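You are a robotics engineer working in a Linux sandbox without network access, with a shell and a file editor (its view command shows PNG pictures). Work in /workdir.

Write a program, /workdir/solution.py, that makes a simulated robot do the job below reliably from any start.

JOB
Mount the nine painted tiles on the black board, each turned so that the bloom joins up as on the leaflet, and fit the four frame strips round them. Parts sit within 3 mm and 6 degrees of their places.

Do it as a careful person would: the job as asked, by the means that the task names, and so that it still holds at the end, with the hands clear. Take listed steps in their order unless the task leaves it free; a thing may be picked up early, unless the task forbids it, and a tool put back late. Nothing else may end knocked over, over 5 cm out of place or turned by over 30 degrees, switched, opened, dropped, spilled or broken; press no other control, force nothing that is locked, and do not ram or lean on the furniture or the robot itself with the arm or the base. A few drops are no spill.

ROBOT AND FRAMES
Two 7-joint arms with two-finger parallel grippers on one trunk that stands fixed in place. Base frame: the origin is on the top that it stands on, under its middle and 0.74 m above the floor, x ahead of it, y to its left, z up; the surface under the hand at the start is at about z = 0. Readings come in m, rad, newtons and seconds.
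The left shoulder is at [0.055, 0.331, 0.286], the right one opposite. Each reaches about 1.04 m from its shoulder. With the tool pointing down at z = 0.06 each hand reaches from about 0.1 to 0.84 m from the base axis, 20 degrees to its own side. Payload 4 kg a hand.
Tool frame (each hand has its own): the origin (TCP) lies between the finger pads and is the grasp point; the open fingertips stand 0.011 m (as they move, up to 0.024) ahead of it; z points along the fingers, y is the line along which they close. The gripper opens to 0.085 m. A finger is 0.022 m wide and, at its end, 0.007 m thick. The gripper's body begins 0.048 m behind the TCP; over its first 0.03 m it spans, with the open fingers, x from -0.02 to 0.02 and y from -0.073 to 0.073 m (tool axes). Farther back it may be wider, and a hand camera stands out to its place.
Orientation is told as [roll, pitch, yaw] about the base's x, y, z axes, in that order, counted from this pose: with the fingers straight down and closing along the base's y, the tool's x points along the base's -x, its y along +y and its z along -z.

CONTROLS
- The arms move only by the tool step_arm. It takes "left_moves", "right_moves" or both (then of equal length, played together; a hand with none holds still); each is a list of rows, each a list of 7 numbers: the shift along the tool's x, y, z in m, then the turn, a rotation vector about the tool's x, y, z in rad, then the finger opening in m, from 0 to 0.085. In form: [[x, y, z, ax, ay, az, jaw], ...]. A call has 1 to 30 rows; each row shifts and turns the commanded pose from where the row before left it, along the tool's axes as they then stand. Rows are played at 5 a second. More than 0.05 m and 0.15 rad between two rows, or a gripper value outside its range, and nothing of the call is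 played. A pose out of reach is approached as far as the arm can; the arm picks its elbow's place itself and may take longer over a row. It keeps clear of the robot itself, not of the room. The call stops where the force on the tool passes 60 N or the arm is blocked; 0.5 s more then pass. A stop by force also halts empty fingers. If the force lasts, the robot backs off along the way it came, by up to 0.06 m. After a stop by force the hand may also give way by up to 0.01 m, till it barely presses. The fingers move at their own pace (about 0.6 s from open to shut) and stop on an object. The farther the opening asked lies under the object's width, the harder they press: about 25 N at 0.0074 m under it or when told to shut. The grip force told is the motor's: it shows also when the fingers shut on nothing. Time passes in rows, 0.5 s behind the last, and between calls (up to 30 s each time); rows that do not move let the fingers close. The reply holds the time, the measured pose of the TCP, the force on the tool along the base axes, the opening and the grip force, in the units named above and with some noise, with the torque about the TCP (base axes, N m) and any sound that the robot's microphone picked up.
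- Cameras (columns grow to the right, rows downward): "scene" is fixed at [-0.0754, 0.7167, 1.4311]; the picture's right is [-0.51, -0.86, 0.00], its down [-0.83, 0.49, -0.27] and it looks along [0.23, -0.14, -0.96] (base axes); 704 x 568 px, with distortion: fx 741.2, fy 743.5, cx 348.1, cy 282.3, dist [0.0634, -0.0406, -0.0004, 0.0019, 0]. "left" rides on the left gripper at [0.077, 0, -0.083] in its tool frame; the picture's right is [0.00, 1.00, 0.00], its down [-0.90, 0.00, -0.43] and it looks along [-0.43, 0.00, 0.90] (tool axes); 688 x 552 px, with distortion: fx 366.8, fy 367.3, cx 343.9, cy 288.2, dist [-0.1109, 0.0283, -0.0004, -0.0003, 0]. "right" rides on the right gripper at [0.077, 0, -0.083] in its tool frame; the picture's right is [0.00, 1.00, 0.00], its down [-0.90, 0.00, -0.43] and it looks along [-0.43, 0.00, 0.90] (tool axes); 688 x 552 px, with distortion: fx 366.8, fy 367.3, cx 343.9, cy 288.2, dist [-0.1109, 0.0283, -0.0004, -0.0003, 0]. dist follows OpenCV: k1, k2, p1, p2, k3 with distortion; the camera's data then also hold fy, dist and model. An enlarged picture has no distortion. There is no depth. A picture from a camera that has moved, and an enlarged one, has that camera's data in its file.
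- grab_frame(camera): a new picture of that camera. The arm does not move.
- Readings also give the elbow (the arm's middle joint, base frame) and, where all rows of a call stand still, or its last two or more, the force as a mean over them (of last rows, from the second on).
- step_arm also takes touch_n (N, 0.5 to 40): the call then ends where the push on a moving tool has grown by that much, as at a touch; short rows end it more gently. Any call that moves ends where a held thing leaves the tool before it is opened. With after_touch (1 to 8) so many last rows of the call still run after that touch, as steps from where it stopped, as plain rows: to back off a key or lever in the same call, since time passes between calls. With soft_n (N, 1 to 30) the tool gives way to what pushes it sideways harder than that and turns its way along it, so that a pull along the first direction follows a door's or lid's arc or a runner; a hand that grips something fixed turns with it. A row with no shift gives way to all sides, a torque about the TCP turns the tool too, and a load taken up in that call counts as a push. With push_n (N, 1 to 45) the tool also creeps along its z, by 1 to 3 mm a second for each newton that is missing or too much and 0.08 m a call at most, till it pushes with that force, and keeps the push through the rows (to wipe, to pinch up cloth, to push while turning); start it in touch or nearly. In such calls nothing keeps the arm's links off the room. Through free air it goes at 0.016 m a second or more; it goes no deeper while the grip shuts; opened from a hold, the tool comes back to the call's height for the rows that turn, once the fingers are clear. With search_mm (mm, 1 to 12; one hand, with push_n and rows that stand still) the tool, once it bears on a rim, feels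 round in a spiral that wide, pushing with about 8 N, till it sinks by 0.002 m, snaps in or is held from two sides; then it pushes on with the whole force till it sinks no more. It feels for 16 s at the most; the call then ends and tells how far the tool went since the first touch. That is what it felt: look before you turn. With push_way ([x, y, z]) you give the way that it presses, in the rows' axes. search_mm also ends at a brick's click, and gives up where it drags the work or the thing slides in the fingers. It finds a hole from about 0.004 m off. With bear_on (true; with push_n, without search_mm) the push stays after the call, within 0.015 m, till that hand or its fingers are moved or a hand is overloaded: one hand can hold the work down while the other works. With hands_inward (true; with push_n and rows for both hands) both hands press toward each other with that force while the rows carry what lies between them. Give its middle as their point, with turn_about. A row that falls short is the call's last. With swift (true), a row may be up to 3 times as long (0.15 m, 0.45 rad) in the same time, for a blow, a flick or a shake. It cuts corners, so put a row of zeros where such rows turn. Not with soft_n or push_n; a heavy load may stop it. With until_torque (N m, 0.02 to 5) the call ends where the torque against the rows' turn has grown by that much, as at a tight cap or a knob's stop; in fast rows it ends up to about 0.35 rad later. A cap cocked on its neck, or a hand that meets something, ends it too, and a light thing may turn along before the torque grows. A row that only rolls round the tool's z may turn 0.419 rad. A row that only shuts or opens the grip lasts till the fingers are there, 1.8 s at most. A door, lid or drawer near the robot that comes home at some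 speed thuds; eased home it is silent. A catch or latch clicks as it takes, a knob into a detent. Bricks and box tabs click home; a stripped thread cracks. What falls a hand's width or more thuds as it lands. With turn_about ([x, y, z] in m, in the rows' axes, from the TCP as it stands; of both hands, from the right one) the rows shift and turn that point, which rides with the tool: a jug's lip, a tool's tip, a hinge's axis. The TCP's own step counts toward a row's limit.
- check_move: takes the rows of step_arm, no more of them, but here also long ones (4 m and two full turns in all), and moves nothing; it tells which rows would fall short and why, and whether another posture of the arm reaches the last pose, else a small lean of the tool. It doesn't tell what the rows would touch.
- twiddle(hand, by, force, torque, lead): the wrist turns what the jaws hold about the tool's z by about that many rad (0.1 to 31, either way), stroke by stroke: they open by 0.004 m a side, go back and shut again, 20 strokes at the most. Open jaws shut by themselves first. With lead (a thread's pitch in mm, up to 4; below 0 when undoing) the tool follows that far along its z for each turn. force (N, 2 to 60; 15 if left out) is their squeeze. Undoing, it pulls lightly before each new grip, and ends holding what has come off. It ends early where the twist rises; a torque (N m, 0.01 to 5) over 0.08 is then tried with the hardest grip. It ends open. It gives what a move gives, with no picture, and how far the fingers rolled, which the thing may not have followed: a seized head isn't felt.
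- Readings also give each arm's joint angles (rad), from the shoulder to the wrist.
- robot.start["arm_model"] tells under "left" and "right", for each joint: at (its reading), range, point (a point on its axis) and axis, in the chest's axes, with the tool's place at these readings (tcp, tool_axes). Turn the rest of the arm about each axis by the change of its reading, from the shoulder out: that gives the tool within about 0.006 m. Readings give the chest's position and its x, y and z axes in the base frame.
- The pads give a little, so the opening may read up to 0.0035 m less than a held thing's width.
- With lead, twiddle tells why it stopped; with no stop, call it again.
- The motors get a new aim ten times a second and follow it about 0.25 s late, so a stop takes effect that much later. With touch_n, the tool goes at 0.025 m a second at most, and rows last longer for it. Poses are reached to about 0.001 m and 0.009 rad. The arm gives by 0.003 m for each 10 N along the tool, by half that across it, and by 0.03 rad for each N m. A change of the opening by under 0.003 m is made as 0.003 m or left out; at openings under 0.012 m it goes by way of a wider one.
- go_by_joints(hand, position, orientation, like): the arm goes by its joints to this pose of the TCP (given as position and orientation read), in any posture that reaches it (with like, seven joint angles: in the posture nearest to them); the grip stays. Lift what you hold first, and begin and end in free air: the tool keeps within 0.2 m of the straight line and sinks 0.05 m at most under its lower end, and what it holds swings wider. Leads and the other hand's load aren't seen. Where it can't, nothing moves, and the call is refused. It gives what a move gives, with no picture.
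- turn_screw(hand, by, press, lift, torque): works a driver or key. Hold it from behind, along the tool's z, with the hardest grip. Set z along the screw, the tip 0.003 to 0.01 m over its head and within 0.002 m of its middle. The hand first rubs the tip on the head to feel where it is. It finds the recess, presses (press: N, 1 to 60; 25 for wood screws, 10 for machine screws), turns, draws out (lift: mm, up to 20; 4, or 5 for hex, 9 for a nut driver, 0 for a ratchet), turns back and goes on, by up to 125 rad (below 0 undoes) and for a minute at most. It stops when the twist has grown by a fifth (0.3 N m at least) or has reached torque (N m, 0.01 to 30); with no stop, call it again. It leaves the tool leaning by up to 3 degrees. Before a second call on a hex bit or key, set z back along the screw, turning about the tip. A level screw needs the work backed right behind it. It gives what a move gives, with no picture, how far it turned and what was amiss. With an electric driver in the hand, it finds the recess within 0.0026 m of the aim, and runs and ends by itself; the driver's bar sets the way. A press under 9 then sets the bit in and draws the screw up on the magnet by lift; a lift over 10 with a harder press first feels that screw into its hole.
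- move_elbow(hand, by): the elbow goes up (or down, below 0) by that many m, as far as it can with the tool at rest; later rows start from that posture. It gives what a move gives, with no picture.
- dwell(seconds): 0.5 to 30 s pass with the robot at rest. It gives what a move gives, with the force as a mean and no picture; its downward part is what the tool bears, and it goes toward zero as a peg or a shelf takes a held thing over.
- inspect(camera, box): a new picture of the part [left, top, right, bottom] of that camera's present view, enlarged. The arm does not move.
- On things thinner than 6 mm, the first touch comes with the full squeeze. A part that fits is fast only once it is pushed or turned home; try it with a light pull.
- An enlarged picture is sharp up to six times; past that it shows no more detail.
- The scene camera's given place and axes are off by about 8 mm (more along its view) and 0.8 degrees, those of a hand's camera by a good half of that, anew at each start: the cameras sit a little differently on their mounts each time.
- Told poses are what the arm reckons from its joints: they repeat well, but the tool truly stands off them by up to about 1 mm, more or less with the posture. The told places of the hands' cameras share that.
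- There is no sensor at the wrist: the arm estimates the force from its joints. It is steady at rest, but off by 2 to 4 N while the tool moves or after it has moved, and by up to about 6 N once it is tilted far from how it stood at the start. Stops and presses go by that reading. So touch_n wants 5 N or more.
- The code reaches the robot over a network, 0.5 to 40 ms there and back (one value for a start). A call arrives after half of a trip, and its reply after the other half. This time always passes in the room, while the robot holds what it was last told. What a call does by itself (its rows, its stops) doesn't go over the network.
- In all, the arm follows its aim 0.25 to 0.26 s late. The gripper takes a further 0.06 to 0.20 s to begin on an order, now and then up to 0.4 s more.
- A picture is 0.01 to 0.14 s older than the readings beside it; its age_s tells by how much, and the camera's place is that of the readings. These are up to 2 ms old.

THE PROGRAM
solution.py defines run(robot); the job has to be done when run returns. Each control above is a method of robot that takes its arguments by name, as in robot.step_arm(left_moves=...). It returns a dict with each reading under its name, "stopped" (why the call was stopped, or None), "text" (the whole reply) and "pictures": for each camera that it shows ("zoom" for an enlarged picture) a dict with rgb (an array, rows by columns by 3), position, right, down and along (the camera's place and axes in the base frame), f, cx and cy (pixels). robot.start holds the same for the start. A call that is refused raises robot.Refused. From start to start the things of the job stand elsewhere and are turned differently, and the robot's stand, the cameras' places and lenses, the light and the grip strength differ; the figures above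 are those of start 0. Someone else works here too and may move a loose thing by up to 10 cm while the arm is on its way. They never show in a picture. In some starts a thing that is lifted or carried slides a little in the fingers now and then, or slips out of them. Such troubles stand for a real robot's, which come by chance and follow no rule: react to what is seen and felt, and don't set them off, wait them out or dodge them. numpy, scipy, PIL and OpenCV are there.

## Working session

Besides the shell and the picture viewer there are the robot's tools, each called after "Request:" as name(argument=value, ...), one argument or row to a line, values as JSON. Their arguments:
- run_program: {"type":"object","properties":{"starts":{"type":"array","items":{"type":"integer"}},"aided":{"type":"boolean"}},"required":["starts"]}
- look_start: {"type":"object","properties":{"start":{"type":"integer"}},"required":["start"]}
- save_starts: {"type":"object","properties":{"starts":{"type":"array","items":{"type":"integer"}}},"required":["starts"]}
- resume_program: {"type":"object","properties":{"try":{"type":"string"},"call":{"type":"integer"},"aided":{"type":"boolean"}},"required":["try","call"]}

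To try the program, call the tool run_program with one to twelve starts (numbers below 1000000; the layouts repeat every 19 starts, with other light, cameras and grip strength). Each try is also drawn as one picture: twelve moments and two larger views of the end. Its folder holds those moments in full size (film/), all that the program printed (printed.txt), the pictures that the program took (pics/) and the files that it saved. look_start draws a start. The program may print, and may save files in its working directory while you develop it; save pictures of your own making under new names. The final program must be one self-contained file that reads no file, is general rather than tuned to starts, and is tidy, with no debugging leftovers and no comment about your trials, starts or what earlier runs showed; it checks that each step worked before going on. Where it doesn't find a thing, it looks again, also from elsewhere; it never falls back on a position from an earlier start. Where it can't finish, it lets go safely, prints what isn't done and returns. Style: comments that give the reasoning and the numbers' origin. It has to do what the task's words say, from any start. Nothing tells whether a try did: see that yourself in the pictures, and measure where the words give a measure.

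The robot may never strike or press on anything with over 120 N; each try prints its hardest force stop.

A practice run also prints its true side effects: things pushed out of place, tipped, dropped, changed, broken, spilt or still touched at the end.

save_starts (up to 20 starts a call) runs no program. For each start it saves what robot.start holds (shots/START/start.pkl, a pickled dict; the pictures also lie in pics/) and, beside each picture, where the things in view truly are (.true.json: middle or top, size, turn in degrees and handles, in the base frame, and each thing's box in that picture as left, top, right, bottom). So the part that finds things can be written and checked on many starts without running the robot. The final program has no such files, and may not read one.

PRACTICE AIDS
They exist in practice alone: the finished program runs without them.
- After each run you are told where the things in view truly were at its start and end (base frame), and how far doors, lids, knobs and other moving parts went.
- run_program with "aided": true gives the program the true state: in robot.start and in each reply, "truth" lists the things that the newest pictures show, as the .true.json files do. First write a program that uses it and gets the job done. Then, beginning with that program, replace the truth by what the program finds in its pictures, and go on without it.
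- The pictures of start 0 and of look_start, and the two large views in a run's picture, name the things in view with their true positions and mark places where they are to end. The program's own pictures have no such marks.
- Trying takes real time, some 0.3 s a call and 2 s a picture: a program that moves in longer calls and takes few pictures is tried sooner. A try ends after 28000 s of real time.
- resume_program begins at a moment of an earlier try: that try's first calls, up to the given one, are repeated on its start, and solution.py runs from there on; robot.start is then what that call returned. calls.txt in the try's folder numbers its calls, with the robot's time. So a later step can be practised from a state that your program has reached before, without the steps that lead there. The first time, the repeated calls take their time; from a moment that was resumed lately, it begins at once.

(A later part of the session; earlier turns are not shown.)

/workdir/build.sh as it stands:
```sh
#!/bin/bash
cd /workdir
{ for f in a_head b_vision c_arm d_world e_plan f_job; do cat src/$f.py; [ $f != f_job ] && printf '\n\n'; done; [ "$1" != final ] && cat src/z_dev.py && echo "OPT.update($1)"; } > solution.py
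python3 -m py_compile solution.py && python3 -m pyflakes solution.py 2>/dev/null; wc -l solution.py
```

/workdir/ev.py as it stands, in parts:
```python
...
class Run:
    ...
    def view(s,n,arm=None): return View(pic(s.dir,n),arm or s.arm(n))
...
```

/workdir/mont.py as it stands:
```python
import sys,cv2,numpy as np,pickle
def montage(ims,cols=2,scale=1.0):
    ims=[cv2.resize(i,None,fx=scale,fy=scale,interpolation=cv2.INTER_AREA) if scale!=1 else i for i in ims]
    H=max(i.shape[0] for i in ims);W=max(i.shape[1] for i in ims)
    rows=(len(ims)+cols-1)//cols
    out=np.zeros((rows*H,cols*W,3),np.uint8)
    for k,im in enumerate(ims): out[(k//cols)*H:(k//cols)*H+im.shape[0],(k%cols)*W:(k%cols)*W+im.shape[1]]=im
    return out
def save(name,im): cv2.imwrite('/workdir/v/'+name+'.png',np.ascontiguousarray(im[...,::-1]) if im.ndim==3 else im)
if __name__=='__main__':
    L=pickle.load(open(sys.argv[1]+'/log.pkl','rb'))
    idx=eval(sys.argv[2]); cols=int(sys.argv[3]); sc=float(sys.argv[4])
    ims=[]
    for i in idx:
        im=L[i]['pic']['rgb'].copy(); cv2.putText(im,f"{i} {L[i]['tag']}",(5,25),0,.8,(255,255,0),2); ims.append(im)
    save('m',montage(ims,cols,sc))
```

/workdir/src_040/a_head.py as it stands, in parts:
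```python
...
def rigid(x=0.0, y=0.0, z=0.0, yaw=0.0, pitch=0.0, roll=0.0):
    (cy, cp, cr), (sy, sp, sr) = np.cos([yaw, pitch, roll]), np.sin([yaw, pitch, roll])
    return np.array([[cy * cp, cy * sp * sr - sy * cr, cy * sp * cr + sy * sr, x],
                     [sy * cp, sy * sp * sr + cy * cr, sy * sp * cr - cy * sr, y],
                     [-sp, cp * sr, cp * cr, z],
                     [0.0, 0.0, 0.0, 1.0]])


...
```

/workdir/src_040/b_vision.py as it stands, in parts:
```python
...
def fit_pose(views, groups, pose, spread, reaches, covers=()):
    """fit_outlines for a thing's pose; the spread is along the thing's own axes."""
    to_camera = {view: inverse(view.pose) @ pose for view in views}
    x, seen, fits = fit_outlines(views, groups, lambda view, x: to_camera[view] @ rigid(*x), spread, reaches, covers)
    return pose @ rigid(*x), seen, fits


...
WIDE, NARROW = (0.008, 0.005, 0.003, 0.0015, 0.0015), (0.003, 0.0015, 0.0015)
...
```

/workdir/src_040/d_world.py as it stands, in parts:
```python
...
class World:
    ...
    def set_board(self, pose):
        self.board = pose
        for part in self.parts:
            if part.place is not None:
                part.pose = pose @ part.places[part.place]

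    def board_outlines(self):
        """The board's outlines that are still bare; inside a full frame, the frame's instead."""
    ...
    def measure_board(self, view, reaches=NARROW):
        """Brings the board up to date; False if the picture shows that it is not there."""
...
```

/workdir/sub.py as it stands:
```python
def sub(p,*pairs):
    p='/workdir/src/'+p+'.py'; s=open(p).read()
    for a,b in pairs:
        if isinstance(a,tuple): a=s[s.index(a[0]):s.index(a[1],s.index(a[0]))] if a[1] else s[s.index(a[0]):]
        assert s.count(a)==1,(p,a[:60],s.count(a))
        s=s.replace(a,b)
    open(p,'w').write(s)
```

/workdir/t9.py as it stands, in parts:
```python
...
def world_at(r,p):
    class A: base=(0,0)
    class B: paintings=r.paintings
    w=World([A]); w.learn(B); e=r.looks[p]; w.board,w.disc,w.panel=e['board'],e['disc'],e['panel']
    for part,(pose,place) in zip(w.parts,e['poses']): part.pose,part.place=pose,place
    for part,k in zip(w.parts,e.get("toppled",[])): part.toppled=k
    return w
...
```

```bash
cd /workdir && python3 - <<'E'
from sub import sub
sub('d_world',(('    def measure_board','    def find_board'),'''    def measure_board(self, view):
        """Brings the board up to date; False if the picture shows that it is not there."""
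        outlines, in_view = self.board_outlines(), 0
        covers = self.covers() if len(outlines) > 1 else ()
        for reaches in (NARROW, WIDE):  # the two arms' errors may add up to more than the narrow reach
            pose, seen, fits = fit_pose([view], outlines, self.board, (0.003, 0.003, 0, 0.0015, 0, 0), reaches, covers)
            if fits.sum() >= max(14, 0.55 * seen.sum()):  # a dowel alone has 16 points or more
                self.set_board(pose)
                return True
            in_view = max(in_view, seen.sum())
        return in_view < 25

'''))
sub('f_job',('world.measure_board(view, WIDE)','world.measure_board(view)'))
E
cat > t45.py <<'E'
from t9 import *
import ev
_f=ev.fit_pose; L=[]
def f(*a,**k):
    o=_f(*a,**k); L.append(f'{o[2].tolist()}/{o[1].tolist()}'); return o
ev.fit_pose=f
rng=np.random.default_rng(0)
for key,ps in (('041_start100008',(96,86,81,76,71,106)),('037_start337',(240,238))):
  r=Run(key)
  for p in ps:
    v=r.view(p); out=[]
    for d in (0,)+tuple(.004*1j**k for k in range(4))+tuple(.03*1j**(k+.5) for k in range(4)):
        w=world_at(r,p+1 if p!=96 else 96); b=w.board; L.clear()
        if p==96:
            w.parts[12].pose=rigid(.4973,.0169,.0678,-1.572)
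        w.set_board(rigid(d.real,d.imag)@b); ok=w.measure_board(v)
        out.append(f"{'T' if ok else 'F'}{len(L)}({(w.board-b)[0,3]*1e3:.1f},{(w.board-b)[1,3]*1e3:.1f})")
    print(p,*out)
E
python3 t45.py
```

```text
96 T2(-3.3,2.2) T2(-3.3,2.2) T2(-3.3,2.2) T1(-3.4,2.2) T2(-3.3,2.2) F2(21.2,21.2) F2(-21.2,21.2) F2(-21.2,-21.2) F2(21.2,-21.2)
86 T1(0.1,0.0) T2(0.1,0.0) T1(-0.0,-0.0) T1(0.1,0.0) T1(0.0,0.0) F2(21.2,21.2) F2(-21.2,21.2) F2(-21.2,-21.2) F2(21.2,-21.2)
81 T1(-0.1,0.1) T1(-0.0,0.1) T2(-0.1,0.1) T1(-0.1,0.1) T1(-0.0,0.1) F2(21.2,21.2) F2(-21.2,21.2) F2(-21.2,-21.2) F2(21.2,-21.2)
76 T1(-0.0,0.0) T2(0.0,0.0) T1(0.0,1.7) T2(-0.0,-0.0) T1(-0.1,-0.0) F2(21.2,21.2) F2(-21.2,21.2) F2(-21.2,-21.2) F2(21.2,-21.2)
71 T1(0.0,-0.0) T2(0.0,-0.0) T1(-0.0,0.1) T2(0.0,-0.0) T1(-0.0,-0.0) F2(21.2,21.2) F2(-21.2,21.2) F2(-21.2,-21.2) F2(21.2,-21.2)
106 T1(0.0,-0.0) T2(0.0,-0.0) T1(0.1,1.2) T1(0.0,-0.1) T1(-0.0,-0.0) F2(21.2,21.2) F2(-21.2,21.2) F2(-21.2,-21.2) F2(21.2,-21.2)
240 F2(0.0,0.0) F2(4.0,0.0) F2(0.0,4.0) T2(-4.0,0.0) T2(0.0,-4.0) F2(21.2,21.2) T2(-21.2,21.2) T2(-21.2,-21.2) F2(21.2,-21.2)
238 T1(-0.0,0.0) T1(-0.0,0.0) T2(-0.0,0.0) T1(0.0,0.0) T2(-0.0,-0.0) T2(21.2,21.2) F2(-21.2,21.2) F2(-21.2,-21.2) T2(21.2,-21.2)
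```

```bash
cd /workdir && python3 - <<'E'
from sub import sub
sub('f_job',('for _ in range(50):  # the 13 parts take 14 steps if all goes well','for _ in range(80):  # the 13 parts take 14 steps if all goes well, and each mishap two or more'))
E
./build.sh final; awk 'length>120' solution.py | wc -l; cp solution.py final_042.py; cp -r src src_042
```

```text
1794 solution.py
0
```

Request:
run_program(
  starts=[100010,100011,100012,100013,100014,100015,100016,100017,100018],
)

```text
start 100010: the program ran to its end; ended at 789 s after 559 calls; force stops 0; side effects: none; picture: runs/042_start100010/film.png
truly, at the start (base frame, m): black mounting board middle [0.392, 0.033, 0.018], turned 170.0 degrees; blue bloom tile middle [0.369, 0.483, 0.01], turned -13.0 degrees; purple bloom tile middle [0.551, 0.28, 0.01], turned -117.0 degrees; pink bloom tile middle [0.158, 0.206, 0.01], turned -94.0 degrees; teal bloom tile middle [0.145, 0.042, 0.01], turned -120.0 degrees; red bloom tile middle [0.284, 0.258, 0.01], turned 80.0 degrees; green bloom tile middle [0.315, 0.394, 0.01], turned -17.0 degrees; yellow bloom tile middle [0.414, 0.324, 0.01], turned -64.0 degrees; orange bloom tile middle [0.186, 0.333, 0.01], turned -17.0 degrees; oak frame strip middle [0.348, -0.172, 0.011], turned -175.0 degrees; oak frame strip middle [0.43, -0.409, 0.011], turned 177.0 degrees; oak frame strip middle [0.24, -0.24, 0.011], turned 5.0 degrees; oak frame strip middle [0.437, -0.32, 0.011], turned 175.0 degrees; leaflet middle [0.662, -0.037, 0.133], turned -90.0 degrees
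truly, at the end (base frame, m): black mounting board middle [0.392, 0.033, 0.018], turned 170.0 degrees; blue bloom tile middle [0.337, 0.11, 0.023], turned -100.0 degrees; purple bloom tile middle [0.326, 0.045, 0.023], turned -100.0 degrees; pink bloom tile middle [0.315, -0.02, 0.023], turned -100.0 degrees; teal bloom tile middle [0.403, 0.099, 0.023], turned -100.0 degrees; white bloom tile middle [0.392, 0.034, 0.023], turned -100.0 degrees; red bloom tile middle [0.381, -0.032, 0.023], turned -100.0 degrees; green bloom tile middle [0.468, 0.088, 0.023], turned -100.0 degrees; yellow bloom tile middle [0.457, 0.022, 0.023], turned -100.0 degrees; orange bloom tile middle [0.445, -0.043, 0.023], turned -100.0 degrees; oak frame strip middle [0.28, 0.053, 0.024], turned 80.0 degrees; oak frame strip middle [0.411, 0.145, 0.024], turned -10.0 degrees; oak frame strip middle [0.372, -0.078, 0.024], turned 170.0 degrees; oak frame strip middle [0.503, 0.014, 0.024], turned -100.0 degrees; painted clock face middle [0.358, -0.485, 0.048], turned -90.0 degrees; face rest middle [0.358, -0.485, 0.023], turned -90.0 degrees
Trouble: the jaws did not close on the tile for row 3, column 1
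Trouble: there is no clear way for the tile for row 2, column 2

start 100011: the program ran to its end; ended at 709 s after 504 calls; force stops 0; side effects: none; picture: runs/042_start100011/film.png
truly, at the start (base frame, m): black mounting board middle [0.326, -0.095, 0.018], turned -79.0 degrees; blue bloom tile middle [0.293, 0.325, 0.01], turned -69.0 degrees; purple bloom tile middle [0.574, 0.247, 0.01], turned -166.0 degrees; pink bloom tile middle [0.277, 0.213, 0.01], turned -171.0 degrees; teal bloom tile middle [0.446, 0.366, 0.01], turned -162.0 degrees; white bloom tile middle [0.241, 0.097, 0.01], turned -19.0 degrees; red bloom tile middle [0.088, 0.195, 0.01], turned 79.0 degrees; green bloom tile middle [0.171, 0.195, 0.01], turned -16.0 degrees; yellow bloom tile middle [0.435, 0.104, 0.01], turned 136.0 degrees; orange bloom tile middle [0.405, 0.281, 0.01], turned 15.0 degrees; oak frame strip middle [0.328, -0.277, 0.011], turned 6.0 degrees; oak frame strip middle [0.257, -0.345, 0.011], turned 177.0 degrees; oak frame strip middle [0.395, -0.396, 0.011], turned -2.0 degrees; oak frame strip middle [0.289, -0.468, 0.011], turned 12.0 degrees; leaflet middle [0.628, -0.032, 0.133], turned -90.0 degrees
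truly, at the end (base frame, m): black mounting board middle [0.326, -0.095, 0.018], turned -79.0 degrees; blue bloom tile middle [0.249, -0.043, 0.023], turned -79.0 degrees; purple bloom tile middle [0.262, -0.108, 0.023], turned -79.0 degrees; pink bloom tile middle [0.275, -0.172, 0.023], turned -79.0 degrees; teal bloom tile middle [0.313, -0.03, 0.023], turned -78.0 degrees; white bloom tile middle [0.326, -0.095, 0.023], turned -79.0 degrees; red bloom tile middle [0.34, -0.159, 0.023], turned -79.0 degrees; green bloom tile middle [0.378, -0.016, 0.023], turned -78.0 degrees; yellow bloom tile middle [0.391, -0.081, 0.023], turned -78.0 degrees; orange bloom tile middle [0.404, -0.146, 0.023], turned -78.0 degrees; oak frame strip middle [0.436, -0.072, 0.024], turned -79.0 degrees; oak frame strip middle [0.349, -0.206, 0.024], turned -169.0 degrees; oak frame strip middle [0.304, 0.016, 0.024], turned 12.0 degrees; oak frame strip middle [0.216, -0.117, 0.024], turned 101.0 degrees; painted clock face middle [0.358, -0.635, 0.048], turned -90.0 degrees; face rest middle [0.358, -0.635, 0.023], turned -90.0 degrees
Trouble: the left arm did not arrive: stopped in row 20 (left hand): the held thing left the tool; the commanded pose is now the measured one

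start 100012: the program ran to its end; ended at 678 s after 488 calls; force stops 0; side effects: none; picture: runs/042_start100012/film.png
truly, at the start (base frame, m): black mounting board middle [0.38, -0.058, 0.018], turned -88.0 degrees; blue bloom tile middle [0.416, 0.307, 0.01], turned 63.0 degrees; purple bloom tile middle [0.159, 0.389, 0.01], turned -15.0 degrees; pink bloom tile middle [0.141, 0.044, 0.01], turned -78.0 degrees; teal bloom tile middle [0.515, 0.235, 0.01], turned 105.0 degrees; white bloom tile middle [0.298, 0.311, 0.01], turned -34.0 degrees; red bloom tile middle [0.387, 0.139, 0.01], turned 33.0 degrees; green bloom tile middle [0.296, 0.153, 0.01], turned 87.0 degrees; yellow bloom tile middle [0.217, 0.193, 0.01], turned 65.0 degrees; orange bloom tile middle [0.12, 0.215, 0.01], turned 2.0 degrees; oak frame strip middle [0.415, -0.227, 0.011], turned -6.0 degrees; oak frame strip middle [0.368, -0.314, 0.011], turned -177.0 degrees; oak frame strip middle [0.248, -0.499, 0.011], turned -6.0 degrees; oak frame strip middle [0.308, -0.374, 0.011], turned 174.0 degrees; leaflet middle [0.668, -0.076, 0.133], turned -90.0 degrees; painted clock face middle [0.358, -0.585, 0.048], turned -90.0 degrees
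truly, at the end (base frame, m): black mounting board middle [0.38, -0.058, 0.018], turned -88.0 degrees; blue bloom tile middle [0.312, 0.006, 0.023], turned -88.0 degrees; purple bloom tile middle [0.315, -0.06, 0.023], turned -88.0 degrees; pink bloom tile middle [0.316, -0.126, 0.023], turned -88.0 degrees; teal bloom tile middle [0.378, 0.008, 0.023], turned -88.0 degrees; white bloom tile middle [0.381, -0.058, 0.023], turned -88.0 degrees; red bloom tile middle [0.382, -0.123, 0.023], turned -88.0 degrees; green bloom tile middle [0.444, 0.01, 0.023], turned -88.0 degrees; yellow bloom tile middle [0.446, -0.056, 0.023], turned -88.0 degrees; orange bloom tile middle [0.449, -0.122, 0.023], turned -88.0 degrees; oak frame strip middle [0.384, -0.171, 0.024], turned -178.0 degrees; oak frame strip middle [0.493, -0.055, 0.024], turned -88.0 degrees; oak frame strip middle [0.377, 0.054, 0.024], turned 2.0 degrees; oak frame strip middle [0.268, -0.061, 0.024], turned 92.0 degrees; painted clock face middle [0.358, -0.585, 0.048], turned -90.0 degrees; face rest middle [0.358, -0.585, 0.023], turned -90.0 degrees
Trouble: the jaws did not close on the tile for row 3, column 1

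start 100013: the program ran to its end; ended at 676 s after 481 calls; force stops 0; side effects: none; picture: runs/042_start100013/film.png
truly, at the start (base frame, m): black mounting board middle [0.374, 0.439, 0.018], turned -90.0 degrees; blue bloom tile middle [0.328, 0.64, 0.01], turned 112.0 degrees; purple bloom tile middle [0.149, 0.771, 0.01], turned 8.0 degrees; pink bloom tile middle [0.365, 0.731, 0.01], turned 94.0 degrees; teal bloom tile middle [0.565, 0.83, 0.01], turned -115.0 degrees; white bloom tile middle [0.243, 0.829, 0.01], turned -110.0 degrees; red bloom tile middle [0.104, 0.642, 0.01], turned 139.0 degrees; green bloom tile middle [0.35, 0.856, 0.01], turned 93.0 degrees; yellow bloom tile middle [0.524, 0.673, 0.01], turned 64.0 degrees; orange bloom tile middle [0.443, 0.693, 0.01], turned -169.0 degrees; oak frame strip middle [0.37, 0.259, 0.011], turned 0.0 degrees; oak frame strip middle [0.354, 0.212, 0.011], turned 180.0 degrees; oak frame strip middle [0.366, 0.149, 0.011], turned -4.0 degrees; oak frame strip middle [0.186, 0.054, 0.011], turned -24.0 degrees; painted clock face middle [0.358, -0.085, 0.048], turned -90.0 degrees; face rest middle [0.358, -0.085, 0.023], turned -90.0 degrees
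truly, at the end (base frame, m): black mounting board middle [0.374, 0.439, 0.018], turned -90.0 degrees; blue bloom tile middle [0.308, 0.504, 0.023], turned -90.0 degrees; purple bloom tile middle [0.308, 0.439, 0.023], turned -90.0 degrees; pink bloom tile middle [0.308, 0.373, 0.023], turned -90.0 degrees; teal bloom tile middle [0.374, 0.505, 0.023], turned -90.0 degrees; white bloom tile middle [0.375, 0.439, 0.023], turned -90.0 degrees; red bloom tile middle [0.375, 0.372, 0.023], turned -90.0 degrees; green bloom tile middle [0.44, 0.505, 0.023], turned -90.0 degrees; yellow bloom tile middle [0.441, 0.439, 0.023], turned -90.0 degrees; orange bloom tile middle [0.441, 0.373, 0.023], turned -90.0 degrees; oak frame strip middle [0.374, 0.551, 0.024], turned 0.0 degrees; oak frame strip middle [0.374, 0.325, 0.024], turned -180.0 degrees; oak frame strip middle [0.487, 0.439, 0.024], turned -90.0 degrees; oak frame strip middle [0.262, 0.439, 0.024], turned 90.0 degrees; pin holder middle [0.403, -0.533, 0.013], turned -90.0 degrees; clock movement middle [0.268, -0.475, 0.025], turned -84.0 degrees
Trouble: the left arm did not arrive: stopped in row 8 (left hand): the held thing left the tool; the commanded pose is now the measured one
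Trouble: the left arm did not arrive: stopped in row 6 (left hand): the held thing left the tool; the commanded pose is now the measured one

start 100014: the program ran to its end; ended at 1432 s after 900 calls; force stops 0; side effects: none; picture: runs/042_start100014/film.png
truly, at the start (base frame, m): black mounting board middle [0.397, -0.002, 0.018], turned -97.0 degrees; blue bloom tile middle [0.169, 0.374, 0.01], turned 98.0 degrees; purple bloom tile middle [0.567, 0.278, 0.01], turned 36.0 degrees; pink bloom tile middle [0.336, 0.321, 0.01], turned 72.0 degrees; teal bloom tile middle [0.316, 0.191, 0.01], turned 28.0 degrees; white bloom tile middle [0.452, 0.223, 0.01], turned -32.0 degrees; red bloom tile middle [0.075, 0.192, 0.01], turned -82.0 degrees; green bloom tile middle [0.215, 0.24, 0.01], turned -147.0 degrees; yellow bloom tile middle [0.536, 0.428, 0.01], turned -48.0 degrees; orange bloom tile middle [0.197, -0.026, 0.01], turned 13.0 degrees; oak frame strip middle [0.257, -0.176, 0.011], turned -1.0 degrees; oak frame strip middle [0.306, -0.245, 0.011], turned -179.0 degrees; oak frame strip middle [0.266, -0.285, 0.011], turned 1.0 degrees; oak frame strip middle [0.386, -0.382, 0.011], turned 155.0 degrees; leaflet middle [0.673, -0.048, 0.133], turned -94.0 degrees
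truly, at the end (base frame, m): black mounting board middle [0.397, -0.002, 0.018], turned -97.0 degrees; blue bloom tile middle [0.339, 0.071, 0.023], turned -97.0 degrees; purple bloom tile middle [0.332, 0.006, 0.023], turned -97.0 degrees; pink bloom tile middle [0.324, -0.061, 0.023], turned -96.0 degrees; teal bloom tile middle [0.405, 0.063, 0.023], turned -96.0 degrees; white bloom tile middle [0.398, -0.002, 0.023], turned -97.0 degrees; red bloom tile middle [0.39, -0.067, 0.023], turned -97.0 degrees; green bloom tile middle [0.471, 0.057, 0.023], turned -96.0 degrees; yellow bloom tile middle [0.536, 0.428, 0.01], turned -48.0 degrees; orange bloom tile middle [0.455, -0.075, 0.023], turned -96.0 degrees; oak frame strip middle [0.257, -0.176, 0.011], turned -1.0 degrees; oak frame strip middle [0.306, -0.245, 0.011], turned -179.0 degrees; oak frame strip middle [0.266, -0.285, 0.011], turned 1.0 degrees; oak frame strip middle [0.386, -0.382, 0.011], turned 155.0 degrees; painted clock face middle [0.358, -0.535, 0.048], turned -90.0 degrees; face rest middle [0.358, -0.535, 0.023], turned -90.0 degrees
Trouble: the jaws did not close on the tile for row 1, column 1
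Not done: the tile for row 1, column 2 is not mounted.
Not done: frame strip 1 is not mounted.
Not done: frame strip 2 is not mounted.
Not done: frame strip 3 is not mounted.
Not done: frame strip 4 is not mounted.

start 100015: the program ran to its end; ended at 684 s after 486 calls; force stops 0; side effects: none; picture: runs/042_start100015/film.png
truly, at the start (base frame, m): black mounting board middle [0.366, 0.002, 0.018], turned -86.0 degrees; blue bloom tile middle [0.257, 0.285, 0.01], turned 49.0 degrees; purple bloom tile middle [0.436, 0.408, 0.01], turned -101.0 degrees; pink bloom tile middle [0.169, 0.374, 0.01], turned 124.0 degrees; teal bloom tile middle [0.348, 0.188, 0.01], turned -179.0 degrees; white bloom tile middle [0.481, 0.24, 0.01], turned 54.0 degrees; red bloom tile middle [0.121, -0.045, 0.01], turned 175.0 degrees; green bloom tile middle [0.327, 0.372, 0.01], turned -85.0 degrees; yellow bloom tile middle [0.152, 0.146, 0.01], turned 127.0 degrees; orange bloom tile middle [0.402, 0.307, 0.01], turned 0.0 degrees; oak frame strip middle [0.304, -0.186, 0.011], turned -176.0 degrees; oak frame strip middle [0.394, -0.238, 0.011], turned -1.0 degrees; oak frame strip middle [0.39, -0.311, 0.011], turned 2.0 degrees; oak frame strip middle [0.383, -0.419, 0.011], turned -26.0 degrees; leaflet middle [0.669, 0.026, 0.133], turned -89.0 degrees
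truly, at the end (base frame, m): black mounting board middle [0.366, 0.002, 0.018], turned -86.0 degrees; blue bloom tile middle [0.295, 0.062, 0.023], turned -86.0 degrees; purple bloom tile middle [0.301, -0.003, 0.023], turned -85.0 degrees; pink bloom tile middle [0.306, -0.069, 0.023], turned -86.0 degrees; teal bloom tile middle [0.362, 0.068, 0.023], turned -86.0 degrees; white bloom tile middle [0.366, 0.002, 0.023], turned -85.0 degrees; red bloom tile middle [0.371, -0.064, 0.023], turned -86.0 degrees; green bloom tile middle [0.427, 0.073, 0.023], turned -85.0 degrees; yellow bloom tile middle [0.431, 0.007, 0.023], turned -86.0 degrees; orange bloom tile middle [0.437, -0.059, 0.023], turned -85.0 degrees; oak frame strip middle [0.374, -0.111, 0.024], turned -175.0 degrees; oak frame strip middle [0.479, 0.01, 0.024], turned -85.0 degrees; oak frame strip middle [0.254, -0.007, 0.024], turned 94.0 degrees; oak frame strip middle [0.358, 0.115, 0.024], turned 4.0 degrees; painted clock face middle [0.358, -0.535, 0.048], turned -90.0 degrees; face rest middle [0.358, -0.535, 0.023], turned -90.0 degrees
Trouble: the jaws did not close on the tile for row 1, column 2

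start 100016: the program ran to its end; ended at 894 s after 607 calls; force stops 0; side effects: none; picture: runs/042_start100016/film.png
truly, at the start (base frame, m): black mounting board middle [0.39, 0.431, 0.018], turned -91.0 degrees; blue bloom tile middle [0.26, 0.903, 0.01], turned 149.0 degrees; purple bloom tile middle [0.292, 0.802, 0.01], turned -45.0 degrees; pink bloom tile middle [0.104, 0.656, 0.01], turned 49.0 degrees; teal bloom tile middle [0.381, 0.615, 0.01], turned 56.0 degrees; white bloom tile middle [0.095, 0.77, 0.01], turned 28.0 degrees; red bloom tile middle [0.19, 0.411, 0.01], turned 38.0 degrees; green bloom tile middle [0.107, 0.52, 0.01], turned 130.0 degrees; yellow bloom tile middle [0.552, 0.828, 0.01], turned -95.0 degrees; orange bloom tile middle [0.384, 0.718, 0.01], turned 35.0 degrees; oak frame strip middle [0.392, 0.265, 0.011], turned 3.0 degrees; oak frame strip middle [0.368, 0.214, 0.011], turned -175.0 degrees; oak frame strip middle [0.38, 0.154, 0.011], turned -4.0 degrees; oak frame strip middle [0.289, 0.072, 0.011], turned -6.0 degrees; leaflet middle [0.661, 0.476, 0.133], turned -88.0 degrees; painted clock face middle [0.358, -0.085, 0.048], turned -90.0 degrees
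truly, at the end (base frame, m): black mounting board middle [0.39, 0.431, 0.018], turned -91.0 degrees; blue bloom tile middle [0.325, 0.498, 0.023], turned -91.0 degrees; purple bloom tile middle [0.324, 0.432, 0.023], turned -91.0 degrees; pink bloom tile middle [0.323, 0.367, 0.023], turned -91.0 degrees; teal bloom tile middle [0.391, 0.497, 0.023], turned -91.0 degrees; white bloom tile middle [0.39, 0.432, 0.023], turned -91.0 degrees; red bloom tile middle [0.388, 0.365, 0.023], turned -91.0 degrees; green bloom tile middle [0.458, 0.496, 0.023], turned -91.0 degrees; yellow bloom tile middle [0.456, 0.43, 0.023], turned -91.0 degrees; orange bloom tile middle [0.455, 0.364, 0.023], turned -92.0 degrees; oak frame strip middle [0.393, 0.544, 0.024], turned -1.0 degrees; oak frame strip middle [0.277, 0.434, 0.024], turned 89.0 degrees; oak frame strip middle [0.503, 0.43, 0.024], turned -91.0 degrees; oak frame strip middle [0.388, 0.319, 0.024], turned 179.0 degrees; pin holder middle [0.403, -0.533, 0.013], turned -90.0 degrees
Trouble: the jaws did not close on the tile for row 1, column 1
Trouble: the left arm did not arrive: it fell short

start 100017: the program ran to its end; ended at 772 s after 567 calls; force stops 0; side effects: none; picture: runs/042_start100017/film.png
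truly, at the start (base frame, m): black mounting board middle [0.328, -0.137, 0.018], turned -89.0 degrees; blue bloom tile middle [0.307, 0.242, 0.01], turned 162.0 degrees; purple bloom tile middle [0.343, 0.061, 0.01], turned 51.0 degrees; pink bloom tile middle [0.37, 0.334, 0.01], turned 35.0 degrees; teal bloom tile middle [0.566, 0.283, 0.01], turned 100.0 degrees; white bloom tile middle [0.08, -0.082, 0.01], turned 104.0 degrees; red bloom tile middle [0.253, 0.062, 0.01], turned -72.0 degrees; green bloom tile middle [0.242, 0.339, 0.01], turned 138.0 degrees; yellow bloom tile middle [0.418, 0.227, 0.01], turned 93.0 degrees; orange bloom tile middle [0.061, 0.172, 0.01], turned 55.0 degrees; oak frame strip middle [0.304, -0.301, 0.011], turned -1.0 degrees; oak frame strip middle [0.341, -0.348, 0.011], turned -180.0 degrees; oak frame strip middle [0.32, -0.396, 0.011], turned 1.0 degrees; oak frame strip middle [0.197, -0.49, 0.011], turned 152.0 degrees; leaflet middle [0.6, -0.054, 0.133], turned -98.0 degrees
truly, at the end (base frame, m): black mounting board middle [0.328, -0.137, 0.018], turned -89.0 degrees; blue bloom tile middle [0.261, -0.072, 0.023], turned -89.0 degrees; purple bloom tile middle [0.262, -0.138, 0.023], turned -90.0 degrees; pink bloom tile middle [0.263, -0.204, 0.023], turned -89.0 degrees; teal bloom tile middle [0.327, -0.07, 0.023], turned -89.0 degrees; white bloom tile middle [0.328, -0.136, 0.023], turned -89.0 degrees; red bloom tile middle [0.329, -0.202, 0.023], turned -89.0 degrees; green bloom tile middle [0.393, -0.069, 0.023], turned -88.0 degrees; yellow bloom tile middle [0.394, -0.135, 0.023], turned -89.0 degrees; orange bloom tile middle [0.394, -0.202, 0.023], turned -89.0 degrees; oak frame strip middle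 [0.215, -0.138, 0.024], turned 91.0 degrees; oak frame strip middle [0.327, -0.024, 0.024], turned 1.0 degrees; oak frame strip middle [0.441, -0.135, 0.024], turned -89.0 degrees; oak frame strip middle [0.33, -0.25, 0.024], turned -179.0 degrees; painted clock face middle [0.308, -0.635, 0.048], turned -90.0 degrees; face rest middle [0.308, -0.635, 0.023], turned -90.0 degrees
Trouble: the right arm did not arrive: stopped in row 6 (right hand): the held thing left the tool; the commanded pose is now the measured one
Trouble: a finger touched something beside the tile for row 2, column 2
Trouble: the right arm did not arrive: stopped in row 4 (right hand): the held thing left the tool; the commanded pose is now the measured one

start 100018: the program ran to its end; ended at 571 s after 433 calls; force stops 0; side effects: none; picture: runs/042_start100018/film.png
truly, at the start (base frame, m): black mounting board middle [0.347, 0.054, 0.018], turned -91.0 degrees; blue bloom tile middle [0.205, 0.342, 0.01], turned 112.0 degrees; purple bloom tile middle [0.32, 0.27, 0.01], turned -75.0 degrees; pink bloom tile middle [0.303, 0.353, 0.01], turned -106.0 degrees; teal bloom tile middle [0.497, 0.476, 0.01], turned 31.0 degrees; white bloom tile middle [0.228, 0.259, 0.01], turned -91.0 degrees; red bloom tile middle [0.135, 0.262, 0.01], turned -98.0 degrees; green bloom tile middle [0.501, 0.326, 0.01], turned -172.0 degrees; yellow bloom tile middle [0.355, 0.515, 0.01], turned 107.0 degrees; orange bloom tile middle [0.11, 0.065, 0.01], turned -103.0 degrees; oak frame strip middle [0.235, -0.109, 0.011], turned 3.0 degrees; oak frame strip middle [0.342, -0.172, 0.011], turned -179.0 degrees; oak frame strip middle [0.338, -0.228, 0.011], turned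 4.0 degrees; oak frame strip middle [0.323, -0.352, 0.011], turned 13.0 degrees; leaflet middle [0.594, -0.041, 0.133], turned -90.0 degrees
truly, at the end (base frame, m): black mounting board middle [0.347, 0.054, 0.018], turned -91.0 degrees; blue bloom tile middle [0.283, 0.122, 0.023], turned -91.0 degrees; purple bloom tile middle [0.281, 0.055, 0.023], turned -91.0 degrees; pink bloom tile middle [0.28, -0.01, 0.023], turned -91.0 degrees; teal bloom tile middle [0.349, 0.12, 0.023], turned -91.0 degrees; white bloom tile middle [0.348, 0.054, 0.023], turned -91.0 degrees; red bloom tile middle [0.346, -0.012, 0.023], turned -91.0 degrees; green bloom tile middle [0.415, 0.119, 0.023], turned -91.0 degrees; yellow bloom tile middle [0.414, 0.053, 0.023], turned -91.0 degrees; orange bloom tile middle [0.412, -0.013, 0.023], turned -91.0 degrees; oak frame strip middle [0.345, -0.059, 0.024], turned 179.0 degrees; oak frame strip middle [0.35, 0.167, 0.024], turned -2.0 degrees; oak frame strip middle [0.235, 0.057, 0.024], turned 89.0 degrees; oak frame strip middle [0.461, 0.051, 0.024], turned -91.0 degrees; painted clock face middle [0.308, -0.485, 0.048], turned -90.0 degrees; leaflet middle [0.597, -0.71, 0.133], turned -90.0 degrees
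```

```bash
cd /workdir; ls; ls runs | tail -30; ls runs/042_start100014; head -50 runs/042_start100014/printed.txt; ls runs/042_start100014/pics | wc -l; df -h . | tail -1
```

```text
__pycache__
build.sh
dr.sh
ev.py
exp1.py
exp2.py
exp_lib.py
exp_tip.py
final_029.py
final_039.py
final_040.py
final_042.py
fit2.py
fitboard.py
geo.py
hand.py
layouts.pkl
leaf0.py
mont.py
off.py
p17.py
p18.py
pics
r0.txt
r1.txt
runs
shots
simplan.py
simrand.py
sm.sh
solution.py
sp0.txt
sp1.txt
src
src_020
src_026
src_027
src_029
src_031
src_034
src_037
src_040
src_042
start0
sub.py
t1.py
t10.py
t11.py
t12.py
t13.py
t14.py
t15.py
t16.py
t17.py
t18.py
t19.py
t2.py
t20.py
t21.py
t22.py
t23.py
t24.py
t25.py
t26.py
t27.py
t28.py
t29.py
t3.py
t30.py
t31.py
t32.py
t33.py
t34.py
t35.py
t36.py
t37.py
t38.py
t39.py
t4.py
t40.py
t41.py
t42.py
t43.py
t44.py
t45.py
t5.py
t6.py
t7.py
t8.py
t9.py
tab.py
v
xlib.py
037_start323
037_start327
037_start331
037_start337
038_start343
038_start353
038_start355
038_start357
039_start372
040_start100000
040_start100001
040_start100002
040_start100003
040_start100004
040_start100005
040_start100006
040_start100007
040_start100008
040_start100009
041_start100005
041_start100008
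042_start100010
042_start100011
042_start100012
042_start100013
042_start100014
042_start100015
042_start100016
042_start100017
042_start100018
calls.txt
film
film.png
pics
printed.txt
solution.py
Trouble: the jaws did not close on the tile for row 1, column 1
Not done: the tile for row 1, column 2 is not mounted.
Not done: frame strip 1 is not mounted.
Not done: frame strip 2 is not mounted.
Not done: frame strip 3 is not mounted.
Not done: frame strip 4 is not mounted.
442
/dev/vda        252G  8.1G   74G  10% /
```

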